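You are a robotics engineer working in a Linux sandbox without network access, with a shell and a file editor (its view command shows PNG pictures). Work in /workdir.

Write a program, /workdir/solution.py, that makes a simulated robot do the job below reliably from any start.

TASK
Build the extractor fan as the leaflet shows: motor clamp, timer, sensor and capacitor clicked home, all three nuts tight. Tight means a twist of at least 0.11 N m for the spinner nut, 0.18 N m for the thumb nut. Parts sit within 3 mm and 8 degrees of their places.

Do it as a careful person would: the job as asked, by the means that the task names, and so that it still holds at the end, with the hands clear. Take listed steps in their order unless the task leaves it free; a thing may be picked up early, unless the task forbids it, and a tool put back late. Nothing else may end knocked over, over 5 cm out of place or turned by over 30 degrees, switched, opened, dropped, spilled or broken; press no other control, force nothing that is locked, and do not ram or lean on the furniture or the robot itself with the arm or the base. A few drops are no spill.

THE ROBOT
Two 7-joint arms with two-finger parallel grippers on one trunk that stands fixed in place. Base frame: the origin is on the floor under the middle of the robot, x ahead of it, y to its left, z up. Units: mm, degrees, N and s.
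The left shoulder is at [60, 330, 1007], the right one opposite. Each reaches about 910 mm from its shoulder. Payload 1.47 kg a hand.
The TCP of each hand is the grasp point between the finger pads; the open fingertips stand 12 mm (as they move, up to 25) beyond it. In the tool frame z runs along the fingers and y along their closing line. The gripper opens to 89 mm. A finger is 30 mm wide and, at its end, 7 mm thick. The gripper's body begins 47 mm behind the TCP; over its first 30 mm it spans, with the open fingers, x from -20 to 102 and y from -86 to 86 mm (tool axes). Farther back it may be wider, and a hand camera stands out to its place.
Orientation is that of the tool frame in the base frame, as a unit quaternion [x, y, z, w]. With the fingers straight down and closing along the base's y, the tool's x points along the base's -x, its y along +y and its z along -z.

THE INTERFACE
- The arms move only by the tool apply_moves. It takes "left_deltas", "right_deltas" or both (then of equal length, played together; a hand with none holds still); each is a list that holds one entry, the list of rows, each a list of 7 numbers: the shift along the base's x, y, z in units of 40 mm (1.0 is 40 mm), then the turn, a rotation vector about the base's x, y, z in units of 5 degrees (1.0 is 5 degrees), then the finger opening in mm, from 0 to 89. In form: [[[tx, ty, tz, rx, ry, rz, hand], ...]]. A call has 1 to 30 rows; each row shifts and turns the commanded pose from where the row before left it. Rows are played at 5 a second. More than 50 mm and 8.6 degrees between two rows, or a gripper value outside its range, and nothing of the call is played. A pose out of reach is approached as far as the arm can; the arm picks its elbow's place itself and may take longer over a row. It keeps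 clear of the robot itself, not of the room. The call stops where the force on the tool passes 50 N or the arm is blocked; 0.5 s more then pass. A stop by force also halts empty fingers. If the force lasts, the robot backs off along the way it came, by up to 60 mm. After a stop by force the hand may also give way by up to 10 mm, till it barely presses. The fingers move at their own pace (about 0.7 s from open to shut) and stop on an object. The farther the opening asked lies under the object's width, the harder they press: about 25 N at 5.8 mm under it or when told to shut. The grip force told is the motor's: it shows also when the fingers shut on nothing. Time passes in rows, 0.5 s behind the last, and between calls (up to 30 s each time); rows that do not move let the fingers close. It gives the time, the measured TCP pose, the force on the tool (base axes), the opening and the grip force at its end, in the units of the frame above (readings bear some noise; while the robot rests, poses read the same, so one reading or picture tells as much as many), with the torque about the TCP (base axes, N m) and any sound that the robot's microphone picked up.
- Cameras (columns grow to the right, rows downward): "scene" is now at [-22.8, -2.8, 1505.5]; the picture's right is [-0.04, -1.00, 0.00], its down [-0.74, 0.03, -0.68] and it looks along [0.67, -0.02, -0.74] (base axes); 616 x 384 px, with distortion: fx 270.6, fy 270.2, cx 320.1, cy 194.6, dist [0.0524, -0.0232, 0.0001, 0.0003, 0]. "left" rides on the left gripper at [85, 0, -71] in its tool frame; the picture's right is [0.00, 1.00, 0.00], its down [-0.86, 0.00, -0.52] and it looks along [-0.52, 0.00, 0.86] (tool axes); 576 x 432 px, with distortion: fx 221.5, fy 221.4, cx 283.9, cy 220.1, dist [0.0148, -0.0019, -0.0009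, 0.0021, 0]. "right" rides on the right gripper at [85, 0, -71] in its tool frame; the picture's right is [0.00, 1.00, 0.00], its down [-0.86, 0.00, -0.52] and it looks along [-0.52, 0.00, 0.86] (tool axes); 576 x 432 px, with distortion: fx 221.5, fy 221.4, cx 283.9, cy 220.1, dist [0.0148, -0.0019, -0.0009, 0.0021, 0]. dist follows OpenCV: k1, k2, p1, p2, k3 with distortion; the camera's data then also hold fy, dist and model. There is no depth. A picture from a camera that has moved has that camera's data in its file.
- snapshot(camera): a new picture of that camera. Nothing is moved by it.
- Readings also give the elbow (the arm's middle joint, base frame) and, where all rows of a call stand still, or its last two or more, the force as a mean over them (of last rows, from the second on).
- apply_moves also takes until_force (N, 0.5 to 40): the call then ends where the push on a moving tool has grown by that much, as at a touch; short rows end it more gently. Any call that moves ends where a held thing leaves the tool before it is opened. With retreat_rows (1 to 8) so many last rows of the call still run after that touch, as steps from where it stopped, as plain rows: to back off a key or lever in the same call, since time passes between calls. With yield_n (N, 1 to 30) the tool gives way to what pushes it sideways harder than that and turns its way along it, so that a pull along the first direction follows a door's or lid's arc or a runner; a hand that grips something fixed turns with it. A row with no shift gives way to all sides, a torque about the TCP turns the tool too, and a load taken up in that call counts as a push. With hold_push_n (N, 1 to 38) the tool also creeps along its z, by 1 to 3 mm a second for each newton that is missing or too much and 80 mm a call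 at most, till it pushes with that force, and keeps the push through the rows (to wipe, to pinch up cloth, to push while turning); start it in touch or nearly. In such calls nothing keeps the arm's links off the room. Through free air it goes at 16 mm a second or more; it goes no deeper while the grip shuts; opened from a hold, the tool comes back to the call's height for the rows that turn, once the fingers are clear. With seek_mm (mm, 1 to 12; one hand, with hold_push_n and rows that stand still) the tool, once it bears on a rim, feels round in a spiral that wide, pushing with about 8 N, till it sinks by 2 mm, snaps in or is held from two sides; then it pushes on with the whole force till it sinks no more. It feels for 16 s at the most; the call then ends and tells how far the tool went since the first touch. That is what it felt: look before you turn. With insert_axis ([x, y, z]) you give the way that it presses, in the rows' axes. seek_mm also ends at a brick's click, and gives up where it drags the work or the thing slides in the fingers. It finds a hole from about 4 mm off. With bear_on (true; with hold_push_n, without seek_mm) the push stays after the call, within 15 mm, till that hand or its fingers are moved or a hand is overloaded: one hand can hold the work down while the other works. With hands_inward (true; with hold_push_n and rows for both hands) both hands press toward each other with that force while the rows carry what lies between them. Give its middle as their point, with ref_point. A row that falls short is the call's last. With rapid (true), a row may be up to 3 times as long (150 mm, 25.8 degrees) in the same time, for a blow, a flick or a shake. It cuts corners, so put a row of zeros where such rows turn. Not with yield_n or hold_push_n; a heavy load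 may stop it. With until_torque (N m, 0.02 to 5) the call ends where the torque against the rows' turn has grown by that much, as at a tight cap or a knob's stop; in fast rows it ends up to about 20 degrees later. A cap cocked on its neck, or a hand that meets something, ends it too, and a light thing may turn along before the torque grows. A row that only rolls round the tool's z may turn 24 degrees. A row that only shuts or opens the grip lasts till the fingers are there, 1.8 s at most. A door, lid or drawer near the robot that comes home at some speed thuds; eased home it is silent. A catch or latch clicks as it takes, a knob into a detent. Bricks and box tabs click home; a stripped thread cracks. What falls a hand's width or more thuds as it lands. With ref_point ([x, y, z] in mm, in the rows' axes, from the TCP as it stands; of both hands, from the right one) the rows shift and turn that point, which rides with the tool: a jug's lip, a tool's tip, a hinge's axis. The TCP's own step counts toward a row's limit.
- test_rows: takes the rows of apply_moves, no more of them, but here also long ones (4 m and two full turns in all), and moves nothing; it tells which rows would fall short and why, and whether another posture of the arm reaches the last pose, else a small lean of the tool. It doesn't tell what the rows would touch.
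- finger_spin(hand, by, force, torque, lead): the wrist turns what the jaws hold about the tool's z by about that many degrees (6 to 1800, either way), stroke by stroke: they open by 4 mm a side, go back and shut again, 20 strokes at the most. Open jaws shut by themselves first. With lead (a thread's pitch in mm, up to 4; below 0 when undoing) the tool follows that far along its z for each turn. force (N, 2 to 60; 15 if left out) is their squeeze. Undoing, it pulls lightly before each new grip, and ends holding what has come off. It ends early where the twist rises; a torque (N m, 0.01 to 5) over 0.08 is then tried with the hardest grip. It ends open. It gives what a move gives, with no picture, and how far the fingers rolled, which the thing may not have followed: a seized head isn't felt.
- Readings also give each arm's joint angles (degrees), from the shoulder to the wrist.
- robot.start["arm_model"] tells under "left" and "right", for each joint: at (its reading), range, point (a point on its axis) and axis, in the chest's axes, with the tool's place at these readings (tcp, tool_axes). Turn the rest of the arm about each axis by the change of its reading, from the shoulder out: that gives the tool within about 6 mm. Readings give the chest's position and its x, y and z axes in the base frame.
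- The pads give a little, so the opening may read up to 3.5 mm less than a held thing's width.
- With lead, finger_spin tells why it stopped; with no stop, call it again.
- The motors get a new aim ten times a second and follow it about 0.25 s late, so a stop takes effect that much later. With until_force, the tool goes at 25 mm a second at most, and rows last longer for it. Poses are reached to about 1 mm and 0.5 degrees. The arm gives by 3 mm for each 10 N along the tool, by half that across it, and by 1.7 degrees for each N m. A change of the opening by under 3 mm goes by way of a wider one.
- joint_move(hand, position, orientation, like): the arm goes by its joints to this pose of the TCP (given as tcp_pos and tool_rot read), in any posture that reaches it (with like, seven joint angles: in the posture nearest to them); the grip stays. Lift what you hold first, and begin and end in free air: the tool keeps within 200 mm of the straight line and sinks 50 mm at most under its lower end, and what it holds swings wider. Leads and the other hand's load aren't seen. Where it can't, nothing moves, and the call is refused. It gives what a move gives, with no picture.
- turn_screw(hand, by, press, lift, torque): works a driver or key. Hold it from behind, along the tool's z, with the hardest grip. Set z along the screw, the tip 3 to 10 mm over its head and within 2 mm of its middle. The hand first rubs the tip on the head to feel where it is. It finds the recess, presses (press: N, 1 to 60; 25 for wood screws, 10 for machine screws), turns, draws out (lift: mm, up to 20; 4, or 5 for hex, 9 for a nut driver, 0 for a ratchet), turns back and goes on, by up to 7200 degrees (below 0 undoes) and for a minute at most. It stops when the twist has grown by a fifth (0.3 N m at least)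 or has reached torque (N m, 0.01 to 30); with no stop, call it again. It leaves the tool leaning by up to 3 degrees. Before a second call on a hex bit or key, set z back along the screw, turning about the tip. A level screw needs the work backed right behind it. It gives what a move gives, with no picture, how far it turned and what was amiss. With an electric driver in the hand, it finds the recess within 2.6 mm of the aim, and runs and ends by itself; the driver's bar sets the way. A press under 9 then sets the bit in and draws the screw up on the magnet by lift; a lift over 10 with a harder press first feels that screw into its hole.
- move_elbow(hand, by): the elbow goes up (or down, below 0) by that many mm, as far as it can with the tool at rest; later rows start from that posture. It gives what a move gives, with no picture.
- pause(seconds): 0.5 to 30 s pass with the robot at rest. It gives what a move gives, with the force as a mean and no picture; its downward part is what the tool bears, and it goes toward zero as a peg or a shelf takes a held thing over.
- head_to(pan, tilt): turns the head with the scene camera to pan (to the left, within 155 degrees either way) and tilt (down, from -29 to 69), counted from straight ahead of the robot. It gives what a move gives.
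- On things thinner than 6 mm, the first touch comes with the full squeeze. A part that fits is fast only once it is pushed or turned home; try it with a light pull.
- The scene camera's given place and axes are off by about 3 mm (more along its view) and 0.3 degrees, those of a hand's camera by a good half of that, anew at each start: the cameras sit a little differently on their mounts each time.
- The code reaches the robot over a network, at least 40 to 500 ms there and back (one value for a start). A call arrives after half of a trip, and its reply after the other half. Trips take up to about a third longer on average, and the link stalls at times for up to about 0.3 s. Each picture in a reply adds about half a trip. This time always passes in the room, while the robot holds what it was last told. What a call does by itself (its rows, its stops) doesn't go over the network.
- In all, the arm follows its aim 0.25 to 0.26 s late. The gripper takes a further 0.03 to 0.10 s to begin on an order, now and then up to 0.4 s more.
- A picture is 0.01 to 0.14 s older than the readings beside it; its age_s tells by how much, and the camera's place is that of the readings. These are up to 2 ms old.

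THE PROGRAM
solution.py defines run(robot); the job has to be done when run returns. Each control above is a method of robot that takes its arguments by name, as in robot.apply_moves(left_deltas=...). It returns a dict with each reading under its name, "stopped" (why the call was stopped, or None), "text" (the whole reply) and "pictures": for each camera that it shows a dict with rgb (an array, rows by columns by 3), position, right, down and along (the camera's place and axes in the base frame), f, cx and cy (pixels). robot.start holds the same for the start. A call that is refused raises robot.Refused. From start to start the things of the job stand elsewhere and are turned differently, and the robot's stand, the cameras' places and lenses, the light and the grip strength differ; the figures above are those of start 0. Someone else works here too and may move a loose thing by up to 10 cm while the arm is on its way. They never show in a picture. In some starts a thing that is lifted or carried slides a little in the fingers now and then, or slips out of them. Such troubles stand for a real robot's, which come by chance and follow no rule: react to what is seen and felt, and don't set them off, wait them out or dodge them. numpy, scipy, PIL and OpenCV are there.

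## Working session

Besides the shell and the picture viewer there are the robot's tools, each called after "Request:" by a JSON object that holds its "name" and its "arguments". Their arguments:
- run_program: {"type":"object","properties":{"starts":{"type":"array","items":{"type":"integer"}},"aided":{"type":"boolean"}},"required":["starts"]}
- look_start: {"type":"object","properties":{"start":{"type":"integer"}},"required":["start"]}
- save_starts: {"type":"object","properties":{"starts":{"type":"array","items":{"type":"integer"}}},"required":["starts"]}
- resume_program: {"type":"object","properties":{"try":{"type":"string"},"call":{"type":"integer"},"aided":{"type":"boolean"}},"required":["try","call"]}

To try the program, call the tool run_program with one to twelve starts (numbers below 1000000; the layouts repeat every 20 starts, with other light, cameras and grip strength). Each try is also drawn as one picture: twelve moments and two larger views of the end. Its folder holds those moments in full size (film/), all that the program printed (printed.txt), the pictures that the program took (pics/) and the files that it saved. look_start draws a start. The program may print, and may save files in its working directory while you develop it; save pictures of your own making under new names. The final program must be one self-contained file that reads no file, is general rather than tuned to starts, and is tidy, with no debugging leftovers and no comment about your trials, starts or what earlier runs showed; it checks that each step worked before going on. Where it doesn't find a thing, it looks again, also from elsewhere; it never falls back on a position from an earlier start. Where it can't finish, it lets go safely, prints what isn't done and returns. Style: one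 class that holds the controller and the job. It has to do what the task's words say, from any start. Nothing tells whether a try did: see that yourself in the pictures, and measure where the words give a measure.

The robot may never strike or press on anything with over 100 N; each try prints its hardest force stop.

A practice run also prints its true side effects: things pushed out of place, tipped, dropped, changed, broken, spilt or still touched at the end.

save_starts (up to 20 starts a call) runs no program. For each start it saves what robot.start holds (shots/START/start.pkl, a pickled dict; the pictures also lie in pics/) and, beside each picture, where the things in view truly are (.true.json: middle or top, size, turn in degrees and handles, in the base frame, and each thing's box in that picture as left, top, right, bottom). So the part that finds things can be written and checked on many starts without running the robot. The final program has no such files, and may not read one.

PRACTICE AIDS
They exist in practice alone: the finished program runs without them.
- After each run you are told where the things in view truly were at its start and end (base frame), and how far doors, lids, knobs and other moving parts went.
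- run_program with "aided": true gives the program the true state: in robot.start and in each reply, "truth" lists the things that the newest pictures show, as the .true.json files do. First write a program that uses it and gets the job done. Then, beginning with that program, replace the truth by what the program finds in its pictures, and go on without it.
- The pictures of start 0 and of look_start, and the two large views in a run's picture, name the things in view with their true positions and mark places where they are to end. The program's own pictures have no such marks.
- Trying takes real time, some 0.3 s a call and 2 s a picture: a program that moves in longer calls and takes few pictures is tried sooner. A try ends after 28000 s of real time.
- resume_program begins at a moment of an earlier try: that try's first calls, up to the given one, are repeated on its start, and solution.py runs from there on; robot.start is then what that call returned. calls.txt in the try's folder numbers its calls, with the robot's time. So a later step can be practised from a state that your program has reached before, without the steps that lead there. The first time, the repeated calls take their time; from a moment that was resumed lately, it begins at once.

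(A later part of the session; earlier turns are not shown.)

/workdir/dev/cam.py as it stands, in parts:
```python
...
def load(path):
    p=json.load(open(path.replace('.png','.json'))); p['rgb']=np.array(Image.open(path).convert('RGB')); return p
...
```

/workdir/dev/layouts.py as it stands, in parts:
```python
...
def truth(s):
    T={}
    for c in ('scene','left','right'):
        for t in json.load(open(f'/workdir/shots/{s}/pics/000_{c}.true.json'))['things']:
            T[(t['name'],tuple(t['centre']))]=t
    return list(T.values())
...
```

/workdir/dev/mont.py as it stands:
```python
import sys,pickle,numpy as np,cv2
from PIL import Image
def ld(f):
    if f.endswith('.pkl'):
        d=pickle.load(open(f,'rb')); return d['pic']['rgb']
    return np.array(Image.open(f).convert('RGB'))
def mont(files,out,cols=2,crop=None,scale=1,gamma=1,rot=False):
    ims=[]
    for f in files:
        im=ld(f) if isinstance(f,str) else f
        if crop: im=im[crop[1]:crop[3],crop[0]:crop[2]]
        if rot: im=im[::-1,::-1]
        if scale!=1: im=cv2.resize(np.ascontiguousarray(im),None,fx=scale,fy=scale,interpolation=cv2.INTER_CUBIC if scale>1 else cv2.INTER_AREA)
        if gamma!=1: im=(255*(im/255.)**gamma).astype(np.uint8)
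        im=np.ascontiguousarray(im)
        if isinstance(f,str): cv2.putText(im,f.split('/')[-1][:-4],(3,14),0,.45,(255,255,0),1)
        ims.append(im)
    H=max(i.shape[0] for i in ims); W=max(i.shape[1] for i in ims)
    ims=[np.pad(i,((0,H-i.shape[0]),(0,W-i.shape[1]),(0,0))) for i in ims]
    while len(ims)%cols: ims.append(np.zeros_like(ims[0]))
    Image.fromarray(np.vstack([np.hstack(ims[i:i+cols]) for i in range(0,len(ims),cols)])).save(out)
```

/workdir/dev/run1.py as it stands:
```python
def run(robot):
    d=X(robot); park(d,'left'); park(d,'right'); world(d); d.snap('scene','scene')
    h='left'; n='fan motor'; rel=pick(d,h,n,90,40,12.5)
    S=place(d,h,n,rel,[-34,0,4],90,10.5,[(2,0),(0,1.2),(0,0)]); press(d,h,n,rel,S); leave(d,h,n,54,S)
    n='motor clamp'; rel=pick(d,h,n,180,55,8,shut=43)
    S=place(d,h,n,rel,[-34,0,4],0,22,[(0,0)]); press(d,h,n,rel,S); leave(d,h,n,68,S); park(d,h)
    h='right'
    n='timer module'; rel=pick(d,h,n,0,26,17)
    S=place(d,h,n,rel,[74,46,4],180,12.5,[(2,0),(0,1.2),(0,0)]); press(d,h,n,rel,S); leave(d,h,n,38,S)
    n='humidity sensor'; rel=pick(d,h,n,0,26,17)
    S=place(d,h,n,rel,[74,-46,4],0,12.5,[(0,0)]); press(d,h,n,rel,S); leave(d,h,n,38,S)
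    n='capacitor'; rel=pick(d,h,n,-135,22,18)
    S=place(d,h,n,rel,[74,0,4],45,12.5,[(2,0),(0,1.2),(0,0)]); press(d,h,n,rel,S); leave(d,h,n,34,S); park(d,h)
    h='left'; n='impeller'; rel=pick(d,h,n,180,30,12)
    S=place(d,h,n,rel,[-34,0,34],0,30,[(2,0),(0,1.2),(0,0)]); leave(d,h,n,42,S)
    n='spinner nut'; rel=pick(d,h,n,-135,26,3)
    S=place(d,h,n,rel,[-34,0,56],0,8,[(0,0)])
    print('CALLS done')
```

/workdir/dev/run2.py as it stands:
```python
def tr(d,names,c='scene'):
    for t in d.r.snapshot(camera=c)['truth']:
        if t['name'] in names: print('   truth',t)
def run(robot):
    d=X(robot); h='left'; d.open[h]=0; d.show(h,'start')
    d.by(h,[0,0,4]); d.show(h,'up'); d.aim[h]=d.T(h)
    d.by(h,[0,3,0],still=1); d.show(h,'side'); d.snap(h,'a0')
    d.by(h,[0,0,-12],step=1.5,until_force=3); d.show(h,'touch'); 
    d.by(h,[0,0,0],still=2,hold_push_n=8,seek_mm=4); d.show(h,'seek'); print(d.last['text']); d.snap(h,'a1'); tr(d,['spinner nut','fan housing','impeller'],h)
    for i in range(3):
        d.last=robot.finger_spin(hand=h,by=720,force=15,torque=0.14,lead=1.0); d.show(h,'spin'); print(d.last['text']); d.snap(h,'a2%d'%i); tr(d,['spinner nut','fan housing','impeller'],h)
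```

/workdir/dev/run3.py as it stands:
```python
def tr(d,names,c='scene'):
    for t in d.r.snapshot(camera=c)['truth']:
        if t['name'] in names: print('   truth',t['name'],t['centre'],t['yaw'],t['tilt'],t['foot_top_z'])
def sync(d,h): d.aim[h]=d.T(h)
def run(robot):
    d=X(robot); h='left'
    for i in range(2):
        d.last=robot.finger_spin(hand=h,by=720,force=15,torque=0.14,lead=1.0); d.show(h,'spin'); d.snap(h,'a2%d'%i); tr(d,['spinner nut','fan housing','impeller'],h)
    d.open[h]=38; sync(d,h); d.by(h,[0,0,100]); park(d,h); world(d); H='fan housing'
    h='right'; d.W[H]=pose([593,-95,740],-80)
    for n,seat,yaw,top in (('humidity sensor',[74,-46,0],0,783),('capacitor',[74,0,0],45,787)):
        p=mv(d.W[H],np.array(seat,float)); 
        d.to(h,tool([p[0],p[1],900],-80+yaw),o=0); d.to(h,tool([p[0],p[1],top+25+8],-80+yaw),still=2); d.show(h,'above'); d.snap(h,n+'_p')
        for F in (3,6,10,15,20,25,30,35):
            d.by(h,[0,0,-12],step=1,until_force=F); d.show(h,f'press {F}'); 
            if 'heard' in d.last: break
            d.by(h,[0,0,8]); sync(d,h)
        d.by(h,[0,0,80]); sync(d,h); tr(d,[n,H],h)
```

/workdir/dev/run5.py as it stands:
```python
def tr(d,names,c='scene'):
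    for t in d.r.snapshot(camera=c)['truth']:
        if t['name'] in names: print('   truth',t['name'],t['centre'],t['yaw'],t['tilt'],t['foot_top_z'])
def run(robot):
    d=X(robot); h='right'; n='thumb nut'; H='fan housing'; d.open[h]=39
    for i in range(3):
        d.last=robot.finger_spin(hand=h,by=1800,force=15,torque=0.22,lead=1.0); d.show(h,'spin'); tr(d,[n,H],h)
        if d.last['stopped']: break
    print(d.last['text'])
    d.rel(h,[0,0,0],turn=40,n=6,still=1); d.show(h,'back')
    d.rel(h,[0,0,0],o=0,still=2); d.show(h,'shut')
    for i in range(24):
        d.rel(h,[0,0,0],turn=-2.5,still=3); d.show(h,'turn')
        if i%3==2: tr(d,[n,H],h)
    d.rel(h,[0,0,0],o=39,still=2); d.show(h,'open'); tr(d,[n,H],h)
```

View /workdir/dev/t.png

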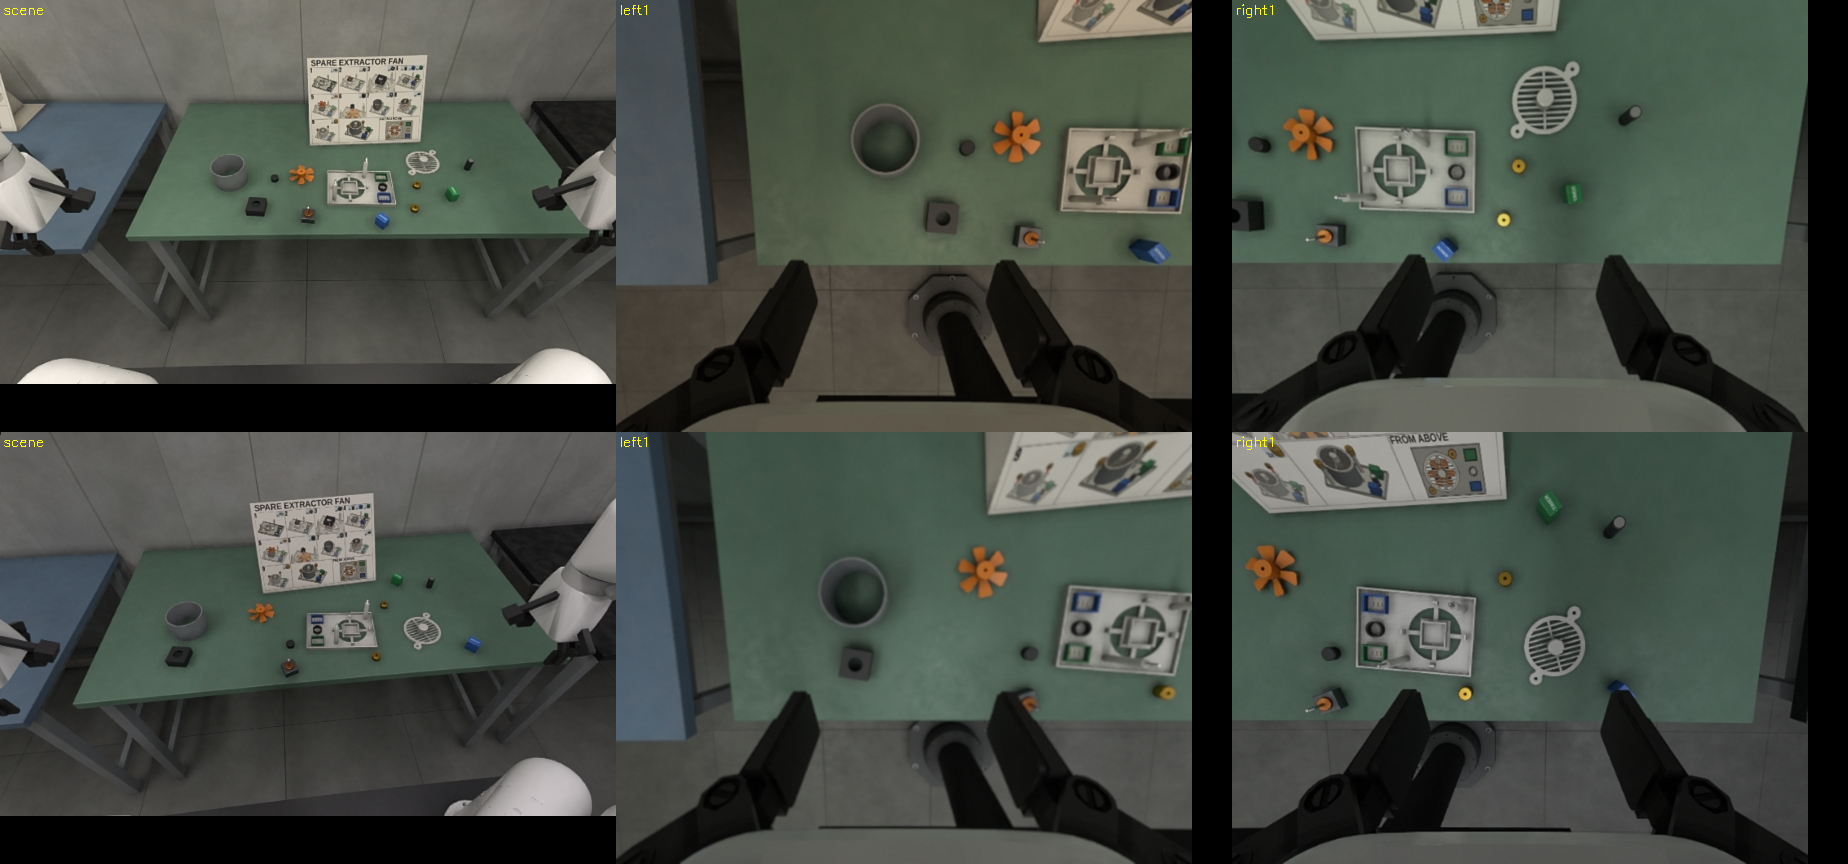

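```bash
cd /workdir; cat > /tmp/a.py <<'E'
import sys,json,glob; sys.path.insert(0,'dev')
import numpy as np, matplotlib
E
python3 /tmp/a.py; cat dev/layouts.py; cat dev/colstat.py | head -40; ls shots/0 shots/0/pics; ls runs/010_start20
```

```text
import json,glob,pickle,numpy as np
def truth(s):
    T={}
    for c in ('scene','left','right'):
        for t in json.load(open(f'/workdir/shots/{s}/pics/000_{c}.true.json'))['things']:
            T[(t['name'],tuple(t['centre']))]=t
    return list(T.values())
if __name__=='__main__':
  for s in range(20):
    st=pickle.load(open(f'shots/{s}/start.pkl','rb'))
    print('---',s,st['left_tcp_pos'],st['right_tcp_pos'],st['head pan, tilt'],st['pictures']['left']['f'],st['pictures']['scene']['f'], st['chest position'])
    print('; '.join(f"{t['name']} {[int(x) for x in t['centre']]} y{t['yaw']:.0f}"+(f" T{t['tilt']}" if t['tilt'] else '') for t in sorted(truth(s),key=lambda t:t['name'])))
from vis import *
from layouts import truth
import collections
from fith import build as hb, mask
hp=pickle.load(open('hpar2.pkl','rb'))
def blade(i): return solid('orange',np.array([[12,-5.6],[43.5,-13],[43.5,13],[12,5.6]]),-1,1,at=pose([0,0,5.5],60*i)@pose(rv=[19.4,0,0]))
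M={'fan housing':hb(hp),'fan motor':[solid('iron',rect(40,40),0,22),solid('copper',disc(25),22,30),solid('steel',disc(6),30,60)],'motor clamp':[solid('black',rect(55,55),0,25,disc(26))],
'spinner nut':[solid('black2',disc(26),0,15)],'impeller':[solid('orange',disc(30),0,22)]+[blade(i) for i in range(6)],'duct ring':[solid('grey',disc(108),0,70,disc(100))],
'capacitor':[solid('black3',disc(22),0,39),solid('silver',disc(17),30,40)],'humidity sensor':[solid('blue2',rect(34,26),0,36)],'timer module':[solid('green2',rect(34,26),0,36)],'thumb nut':[solid('brass',disc(26),0,15)],
'fan grille':[solid('white2',disc(117),0,3,disc(101)),solid('white2',disc(28),0,21),solid('x',disc(170),0,.1)]}
D=collections.defaultdict(list)
for s in range(20):
    st=pickle.load(open(f'../shots/{s}/start.pkl','rb'))
    for c in ('left','right'):
        p=st['pictures'][c]; Ci=inv(camT(p)); S=[(solid('table',rect(330,900,640,-100),-1,0),Ci@pose([0,0,740]))]
        for t in truth(s): S+=[(q,Ci@pose([*t['centre'][:2],740],t['yaw'])@q['at']) for q in M[t['name']]]
        v,u=np.mgrid[150:380,0:576]; _,idx,cap=cast(S,rays(p,np.c_[u.ravel(),v.ravel()]))
        names=np.array([q['m'] for q,_ in S]+['none'])[idx].reshape(u.shape); cap=cap.reshape(u.shape)
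        im=cv2.GaussianBlur(p['rgb'].astype(np.float32),(0,0),.7)[150:380]; ok=~mask[150:380]
        t=np.median(im[(names=='table')&ok],0); 
        if c=='left': print(s,t.round(),np.log(t[[0,2]]/t[1]).round(2),end=' | ')
        l=np.log((im+4)/(t+4)); f=np.stack([l[...,0]-l[...,1],l[...,2]-l[...,1],l.mean(2)],-1)
        for m in set(names.ravel())-{'none','x'}:
            k=cv2.erode(((names==m)&ok).astype(np.uint8),np.ones((3,3),np.uint8))>0
            for cp in (0,1):
                if (k&(cap==cp)).sum()>8: D[m,cp].append(f[k&(cap==cp)])
print()
np.set_printoptions(precision=2,suppress=True,linewidth=200)
for k in sorted(D):
    med=np.array([np.median(x,0) for x in D[k]]); a=np.vstack(D[k])
    print(k[0],k[1],len(med),'med',np.median(med,0),'range',med.min(0),med.max(0),'px5-95',np.percentile(a,5,0),np.percentile(a,95,0))
shots/0:
pics
start.pkl

shots/0/pics:
000_left.json
000_left.png
000_left.true.json
000_right.json
000_right.png
000_right.true.json
000_scene.json
000_scene.png
000_scene.true.json
calls.txt
film
film.png
left1.pkl
left2.pkl
left3.pkl
pics
printed.txt
right1.pkl
right2.pkl
right3.pkl
scene.pkl
solution.pyTraceback (most recent call last):
  File "/tmp/a.py", line 2, in <module>
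    import numpy as np, matplotlib
ModuleNotFoundError: No module named 'matplotlib'
```

```bash
cd /workdir; cat > /tmp/a.py <<'E'
import sys; sys.path.insert(0,'dev')
from layouts import *
ab={'fan housing':'H','fan motor':'mot','impeller':'imp','duct ring':'ring','fan grille':'gri','motor clamp':'cla','timer module':'tim','humidity sensor':'sen','capacitor':'cap','spinner nut':'spi','thumb nut':'tn','fan leaflet':'L'}
for s in range(20):
    T=truth(s)
    print(s,'; '.join(f"{ab[t['name']]} {int(t['centre'][0])},{int(t['centre'][1])}"+(f" y{t['yaw']:.0f}" if t['name'] in('fan housing','fan leaflet') else '') for t in sorted(T,key=lambda t:ab[t['name']])),len(T))
E
python3 /tmp/a.py; ls pics | head; python3 -c "import scipy,cv2,numpy,sys;print(scipy.__version__,cv2.__version__,numpy.__version__,sys.version)"
```

```text
0 H 685,-146 y-92; cap 779,-529; cla 602,184; gri 811,-381; imp 749,49; mot 564,22; ring 731,285; sen 539,-197; spi 730,139; tim 644,-434; tn 594,-308; tn 694,-335 12
1 H 652,-156 y-4; cap 460,-356; cla 631,57; gri 689,-429; imp 501,12; mot 486,-101; ring 551,192; sen 560,-639; spi 442,114; tim 442,-488; tn 521,-344; tn 496,-610 12
2 H 597,-96 y-82; cap 634,-500; cla 509,88; gri 747,-359; imp 677,109; mot 466,268; ring 704,316; sen 714,-583; spi 564,221; tim 546,-345; tn 776,-155; tn 516,-405 12
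3 H 631,-143 y85; cap 814,-498; cla 574,346; gri 607,-404; imp 741,112; mot 499,25; ring 696,337; sen 522,-529; spi 591,19; tim 846,-385; tn 516,-234; tn 730,-310 12
4 H 657,-18 y165; cap 483,-182; cla 533,249; gri 671,-247; imp 694,194; mot 584,127; ring 599,420; sen 468,-73; spi 849,251; tim 459,43; tn 521,-318; tn 521,-236 12
5 H 667,-162 y1; cap 475,-201; cla 565,172; gri 492,-424; imp 698,81; mot 468,-35; ring 700,267; sen 653,-379; spi 587,284; tim 854,-467; tn 663,-274; tn 791,-317 12
6 H 647,-129 y-2; cap 519,-374; cla 489,202; gri 693,-317; imp 694,90; mot 702,250; ring 524,71; sen 444,-549; spi 466,-172; tim 518,-276; tn 515,-504; tn 601,-464 12
7 H 674,-198 y-176; cap 553,-349; cla 470,-198; gri 701,-411; imp 533,-12; mot 516,168; ring 693,202; sen 455,-426; spi 440,70; tim 452,-321; tn 516,-290; tn 536,-477 12
8 H 603,10 y35; cap 568,-228; cla 542,369; gri 762,-257; imp 666,222; mot 575,244; ring 731,407; sen 808,-393; spi 501,190; tim 822,-80; tn 589,-433; tn 507,-201 12
9 H 640,-187 y9; cap 551,-451; cla 600,339; gri 744,-458; imp 524,33; mot 678,61; ring 683,186; sen 611,-366; spi 631,-58; tim 679,-24; tn 553,-331; tn 527,-389 12
10 H 670,-72 y-80; cap 517,-363; cla 621,421; gri 762,-301; imp 600,127; mot 822,77; ring 926,258; sen 574,-272; spi 606,252; tim 495,-97; tn 654,-395; tn 576,-362 12
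11 H 647,-156 y117; cap 436,-376; cla 484,79; gri 695,-404; imp 724,41; mot 458,-248; ring 710,278; sen 474,-100; spi 467,155; tim 567,-365; tn 527,-477; tn 856,-469 12
12 H 620,-142 y-172; cap 651,-497; cla 528,237; gri 816,-458; imp 687,65; mot 581,78; ring 643,280; sen 707,-398; spi 493,17; tim 567,-361; tn 635,-614; tn 708,-311 12
13 H 497,13 y100; cap 465,-150; cla 474,194; gri 693,-250; imp 666,-80; mot 738,44; ring 667,331; sen 784,-502; spi 624,59; tim 457,-308; tn 650,-406; tn 521,-389 12
14 H 661,-121 y-83; cap 560,-478; cla 469,230; gri 703,-351; imp 466,-25; mot 675,235; ring 673,92; sen 547,-379; spi 557,139; tim 527,-572; tn 452,-149; tn 482,-242 12
15 H 649,-25 y90; cap 527,-492; cla 481,252; gri 690,-297; imp 480,-59; mot 482,-273; ring 758,295; sen 501,-363; spi 769,180; tim 493,-167; tn 631,-424; tn 734,-177 12
16 H 626,-149 y-169; cap 661,-498; cla 559,48; gri 622,-378; imp 672,13; mot 464,-11; ring 656,217; sen 483,-579; spi 476,224; tim 443,-290; tn 541,-516; tn 493,-374 12
17 H 624,-97 y-86; cap 698,-335; cla 518,81; gri 507,-401; imp 478,-25; mot 502,162; ring 710,127; sen 545,-292; spi 507,277; tim 759,-105; tn 484,-177; tn 617,-449 12
18 H 585,-106 y-17; cap 464,-419; cla 528,196; gri 653,-308; imp 673,140; mot 542,302; ring 713,271; sen 763,-362; spi 756,-12; tim 727,-465; tn 515,-350; tn 452,-517 12
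19 H 702,-110 y-78; cap 480,-78; cla 546,26; gri 653,-334; imp 748,138; mot 643,101; ring 754,300; sen 552,-162; spi 537,357; tim 539,-570; tn 506,-441; tn 534,-263 12
1.16.1 4.12.0 2.3.5 3.13.15 (main, Aug  5 2026, 12:25:43) [GCC 15.3.0]
```

```bash
cd /workdir; grep -n "place(\|pick(" dev/run1.py dev/run2.py dev/run3.py dev/run5.py | cut -c1-260; grep -h "above seat" runs/005_start2/printed.txt | head -30; python3 - <<'E'
import pickle,json,glob
for f in sorted(glob.glob('/workdir/runs/010_*/*.pkl')):
    d=pickle.load(open(f,'rb'))
    for t in d['truth'] or []:
        if 'leaf' in t['name']: print(f[14:],t)
E
sed -n 1,12p runs/008_start2/calls.txt | cut -c1-200
```

```text
dev/run1.py:3:    h='left'; n='fan motor'; rel=pick(d,h,n,90,40,12.5)
dev/run1.py:4:    S=place(d,h,n,rel,[-34,0,4],90,10.5,[(2,0),(0,1.2),(0,0)]); press(d,h,n,rel,S); leave(d,h,n,54,S)
dev/run1.py:5:    n='motor clamp'; rel=pick(d,h,n,180,55,8,shut=43)
dev/run1.py:6:    S=place(d,h,n,rel,[-34,0,4],0,22,[(0,0)]); press(d,h,n,rel,S); leave(d,h,n,68,S); park(d,h)
dev/run1.py:8:    n='timer module'; rel=pick(d,h,n,0,26,17)
dev/run1.py:9:    S=place(d,h,n,rel,[74,46,4],180,12.5,[(2,0),(0,1.2),(0,0)]); press(d,h,n,rel,S); leave(d,h,n,38,S)
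dev/run1.py:10:    n='humidity sensor'; rel=pick(d,h,n,0,26,17)
dev/run1.py:11:    S=place(d,h,n,rel,[74,-46,4],0,12.5,[(0,0)]); press(d,h,n,rel,S); leave(d,h,n,38,S)
dev/run1.py:12:    n='capacitor'; rel=pick(d,h,n,-135,22,18)
dev/run1.py:13:    S=place(d,h,n,rel,[74,0,4],45,12.5,[(2,0),(0,1.2),(0,0)]); press(d,h,n,rel,S); leave(d,h,n,34,S); park(d,h)
dev/run1.py:14:    h='left'; n='impeller'; rel=pick(d,h,n,180,30,12)
dev/run1.py:15:    S=place(d,h,n,rel,[-34,0,34],0,30,[(2,0),(0,1.2),(0,0)]); leave(d,h,n,42,S)
dev/run1.py:16:    n='spinner nut'; rel=pick(d,h,n,-135,26,3)
dev/run1.py:17:    S=place(d,h,n,rel,[-34,0,56],0,8,[(0,0)])
   above seat 10.71 err [-0.45  0.15  0.  ]
   above seat 2.11 err [-0.6  -0.04  0.  ]
   above seat 2.11 err [-0.1  -0.36  0.  ]
   above seat 2.0
   above seat 1.91
   above seat -0.29
   above seat 2.0 err [ 0.28 -0.44  0.  ]
   above seat 2.0
   above seat 2.0
   above seat 1.7
   above seat 14.1 err [ 0.77 -0.99  0.  ]
   above seat 13.8 err [0.56 0.05 0.  ]
   above seat 13.8 err [0.23 0.26 0.  ]
   above seat 13.4
   above seat 13.4
   above seat 13.0
   above seat 13.8 err [-0.67  1.55  0.  ]
   above seat 13.7
   above seat 13.6
   above seat 13.6
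   above seat 12.0 err [0.68 0.03 0.  ]
   above seat 11.7 err [ 1.6  -1.49  0.  ]
   above seat 8.8 err [ 1.09 -1.14  0.  ]
   above seat 8.8
   above seat 8.7
   above seat 8.7
   above seat 30.7 err [-0.93 -1.9   0.  ]
   above seat 0.1 err [-0.38 -1.82  1.1 ]
   above seat 20.8 err [-0.38 -1.54  0.  ]
   above seat 9.8 err [-1.2  -2.03  0.  ]
010_start20/right2.pkl {'name': 'fan leaflet', 'centre': [1013.0, -185.0, 873.0], 'size': [420.0, 193.0, 265.0], 'yaw': -88.0, 'tilt': 0, 'foot_top_z': [740.0, 1005.0]}
010_start20/right3.pkl {'name': 'fan leaflet', 'centre': [1013.0, -185.0, 873.0], 'size': [420.0, 193.0, 265.0], 'yaw': -88.0, 'tilt': 0, 'foot_top_z': [740.0, 1005.0]}
010_start21/left3.pkl {'name': 'fan leaflet', 'centre': [937.0, -156.0, 873.0], 'size': [420.0, 193.0, 265.0], 'yaw': -78.0, 'tilt': 0, 'foot_top_z': [740.0, 1005.0]}
010_start21/right2.pkl {'name': 'fan leaflet', 'centre': [937.0, -156.0, 873.0], 'size': [420.0, 193.0, 265.0], 'yaw': -78.0, 'tilt': 0, 'foot_top_z': [740.0, 1005.0]}
010_start21/right3.pkl {'name': 'fan leaflet', 'centre': [937.0, -156.0, 873.0], 'size': [420.0, 193.0, 265.0], 'yaw': -78.0, 'tilt': 0, 'foot_top_z': [740.0, 1005.0]}
010_start23/left3.pkl {'name': 'fan leaflet', 'centre': [949.0, -96.0, 873.0], 'size': [420.0, 193.0, 265.0], 'yaw': -86.0, 'tilt': 0, 'foot_top_z': [740.0, 1005.0]}
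010_start23/right2.pkl {'name': 'fan leaflet', 'centre': [949.0, -96.0, 873.0], 'size': [420.0, 193.0, 265.0], 'yaw': -86.0, 'tilt': 0, 'foot_top_z': [740.0, 1005.0]}
010_start23/right3.pkl {'name': 'fan leaflet', 'centre': [949.0, -96.0, 873.0], 'size': [420.0, 193.0, 265.0], 'yaw': -86.0, 'tilt': 0, 'foot_top_z': [740.0, 1005.0]}
010_start24/left3.pkl {'name': 'fan leaflet', 'centre': [928.0, -107.0, 873.0], 'size': [420.0, 193.0, 265.0], 'yaw': -99.0, 'tilt': 0, 'foot_top_z': [740.0, 1005.0]}
010_start24/right2.pkl {'name': 'fan leaflet', 'centre': [928.0, -107.0, 873.0], 'size': [420.0, 193.0, 265.0], 'yaw': -99.0, 'tilt': 0, 'foot_top_z': [740.0, 1005.0]}
010_start24/right3.pkl {'name': 'fan leaflet', 'centre': [928.0, -107.0, 873.0], 'size': [420.0, 193.0, 265.0], 'yaw': -99.0, 'tilt': 0, 'foot_top_z': [740.0, 1005.0]}
010_start25/left3.pkl {'name': 'fan leaflet', 'centre': [943.0, -198.0, 873.0], 'size': [420.0, 193.0, 265.0], 'yaw': -95.0, 'tilt': 0, 'foot_top_z': [740.0, 1005.0]}
010_start25/right1.pkl {'name': 'fan leaflet', 'centre': [943.0, -198.0, 873.0], 'size': [420.0, 193.0, 265.0], 'yaw': -95.0, 'tilt': 0, 'foot_top_z': [740.0, 1005.0]}
010_start25/right2.pkl {'name': 'fan leaflet', 'centre': [943.0, -198.0, 873.0], 'size': [420.0, 193.0, 265.0], 'yaw': -95.0, 'tilt': 0, 'foot_top_z': [740.0, 1005.0]}
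010_start25/right3.pkl {'name': 'fan leaflet', 'centre': [943.0, -198.0, 873.0], 'size': [420.0, 193.0, 265.0], 'yaw': -95.0, 'tilt': 0, 'foot_top_z': [740.0, 1005.0]}
010_start28/left3.pkl {'name': 'fan leaflet', 'centre': [993.0, -54.0, 873.0], 'size': [420.0, 193.0, 265.0], 'yaw': -100.0, 'tilt': 0, 'foot_top_z': [740.0, 1005.0]}
010_start28/right3.pkl {'name': 'fan leaflet', 'centre': [993.0, -54.0, 873.0], 'size': [420.0, 193.0, 265.0], 'yaw': -100.0, 'tilt': 0, 'foot_top_z': [740.0, 1005.0]}
010_start30/left3.pkl {'name': 'fan leaflet', 'centre': [971.0, -168.0, 873.0], 'size': [420.0, 193.0, 265.0], 'yaw': -88.0, 'tilt': 0, 'foot_top_z': [740.0, 1005.0]}
010_start30/right2.pkl {'name': 'fan leaflet', 'centre': [971.0, -168.0, 873.0], 'size': [420.0, 193.0, 265.0], 'yaw': -88.0, 'tilt': 0, 'foot_top_z': [740.0, 1005.0]}
010_start30/right3.pkl {'name': 'fan leaflet', 'centre': [971.0, -168.0, 873.0], 'size': [420.0, 193.0, 265.0], 'yaw': -88.0, 'tilt': 0, 'foot_top_z': [740.0, 1005.0]}
010_start31/left3.pkl {'name': 'fan leaflet', 'centre': [944.0, -176.0, 873.0], 'size': [420.0, 193.0, 265.0], 'yaw': -99.0, 'tilt': 0, 'foot_top_z': [740.0, 1005.0]}
010_start31/right2.pkl {'name': 'fan leaflet', 'centre': [944.0, -176.0, 873.0], 'size': [420.0, 193.0, 265.0], 'yaw': -99.0, 'tilt': 0, 'foot_top_z': [740.0, 1005.0]}
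010_start31/right3.pkl {'name': 'fan leaflet', 'centre': [944.0, -176.0, 873.0], 'size': [420.0, 193.0, 265.0], 'yaw': -99.0, 'tilt': 0, 'foot_top_z': [740.0, 1005.0]}
010_start33/left2.pkl {'name': 'fan leaflet', 'centre': [927.0, -56.0, 873.0], 'size': [420.0, 193.0, 265.0], 'yaw': -89.0, 'tilt': 0, 'foot_top_z': [740.0, 1005.0]}
010_start33/left3.pkl {'name': 'fan leaflet', 'centre': [927.0, -56.0, 873.0], 'size': [420.0, 193.0, 265.0], 'yaw': -89.0, 'tilt': 0, 'foot_top_z': [740.0, 1005.0]}
010_start33/right2.pkl {'name': 'fan leaflet', 'centre': [927.0, -56.0, 873.0], 'size': [420.0, 193.0, 265.0], 'yaw': -89.0, 'tilt': 0, 'foot_top_z': [740.0, 1005.0]}
010_start33/right3.pkl {'name': 'fan leaflet', 'centre': [927.0, -56.0, 873.0], 'size': [420.0, 193.0, 265.0], 'yaw': -89.0, 'tilt': 0, 'foot_top_z': [740.0, 1005.0]}
010_start35/left2.pkl {'name': 'fan leaflet', 'centre': [909.0, -84.0, 873.0], 'size': [420.0, 193.0, 265.0], 'yaw': -85.0, 'tilt': 0, 'foot_top_z': [740.0, 1005.0]}
010_start35/left3.pkl {'name': 'fan leaflet', 'centre': [909.0, -84.0, 873.0], 'size': [420.0, 193.0, 265.0], 'yaw': -85.0, 'tilt': 0, 'foot_top_z': [740.0, 1005.0]}
010_start35/right2.pkl {'name': 'fan leaflet', 'centre': [909.0, -84.0, 873.0], 'size': [420.0, 193.0, 265.0], 'yaw': -85.0, 'tilt': 0, 'foot_top_z': [740.0, 1005.0]}
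010_start35/right3.pkl {'name': 'fan leaflet', 'centre': [909.0, -84.0, 873.0], 'size': [420.0, 193.0, 265.0], 'yaw': -85.0, 'tilt': 0, 'foot_top_z': [740.0, 1005.0]}
010_start37/left2.pkl {'name': 'fan leaflet', 'centre': [914.0, -21.0, 873.0], 'size': [420.0, 193.0, 265.0], 'yaw': -92.0, 'tilt': 0, 'foot_top_z': [740.0, 1005.0]}
010_start37/left3.pkl {'name': 'fan leaflet', 'centre': [914.0, -21.0, 873.0], 'size': [420.0, 193.0, 265.0], 'yaw': -92.0, 'tilt': 0, 'foot_top_z': [740.0, 1005.0]}
010_start37/right2.pkl {'name': 'fan leaflet', 'centre': [914.0, -21.0, 873.0], 'size': [420.0, 193.0, 265.0], 'yaw': -92.0, 'tilt': 0, 'foot_top_z': [740.0, 1005.0]}
010_start37/right3.pkl {'name': 'fan leaflet', 'centre': [914.0, -21.0, 873.0], 'size': [420.0, 193.0, 265.0], 'yaw': -92.0, 'tilt': 0, 'foot_top_z': [740.0, 1005.0]}
010_start39/left3.pkl {'name': 'fan leaflet', 'centre': [988.0, -86.0, 873.0], 'size': [420.0, 193.0, 265.0], 'yaw': -95.0, 'tilt': 0, 'foot_top_z': [740.0, 1005.0]}
010_start39/right2.pkl {'name': 'fan leaflet', 'centre': [988.0, -86.0, 873.0], 'size': [420.0, 193.0, 265.0], 'yaw': -95.0, 'tilt': 0, 'foot_top_z': [740.0, 1005.0]}
010_start39/right3.pkl {'name': 'fan leaflet', 'centre': [988.0, -86.0, 873.0], 'size': [420.0, 193.0, 265.0], 'yaw': -95.0, 'tilt': 0, 'foot_top_z': [740.0, 1005.0]}
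1 2.8 s apply_moves
2 5.7 s apply_moves
3 5.8 s snapshot
4 6.0 s snapshot
5 6.9 s apply_moves
6 9.0 s apply_moves
7 10.4 s apply_moves
8 10.6 s snapshot
9 13.3 s apply_moves
10 14.8 s apply_moves
11 15.0 s snapshot
12 17.1 s apply_moves
```

```bash
cd /workdir; ls runs/005_start2/*.pkl runs/007_start2/*.pkl runs/008_start2/*.pkl | xargs -n1 basename | tr '\n' ' '; cat > /tmp/a.py <<'E'
import sys; sys.path.insert(0,'dev')
from mont import *
import glob,os
fs=[f'runs/005_start2/{n}.pkl' for n in ('fan motor_2','motor clamp_2','humidity sensor_2','impeller_2')]+[f'runs/008_start2/{n}.pkl' for n in ('duct ring_2','fan grille_2')]
mont([f for f in fs if os.path.exists(f)],'dev/t.png',3)
E
python3 /tmp/a.py
```

```text
capacitor_0.pkl capacitor_1.pkl capacitor_2.pkl capacitor_2b.pkl capacitor_3.pkl fan motor_0.pkl fan motor_1.pkl fan motor_2.pkl fan motor_2b.pkl fan motor_3.pkl humidity sensor_0.pkl humidity sensor_1.pkl humidity sensor_2.pkl humidity sensor_3.pkl impeller_0.pkl impeller_1.pkl impeller_2.pkl impeller_2b.pkl impeller_3.pkl motor clamp_0.pkl motor clamp_1.pkl motor clamp_2.pkl motor clamp_3.pkl scene.pkl spinner nut_0.pkl spinner nut_1.pkl spinner nut_2.pkl timer module_0.pkl timer module_1.pkl timer module_2.pkl timer module_2b.pkl timer module_3.pkl a20.pkl a21.pkl capacitor_p.pkl humidity sensor_p.pkl a20.pkl a21.pkl duct ring_0.pkl duct ring_1.pkl duct ring_2.pkl duct ring_2b.pkl duct ring_3.pkl fan grille_0.pkl fan grille_1.pkl fan grille_2.pkl fan grille_2b.pkl fan grille_3.pkl thumb nut_0.pkl thumb nut_1.pkl thumb nut_2.pkl thumb nut_2b.pkl 
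```

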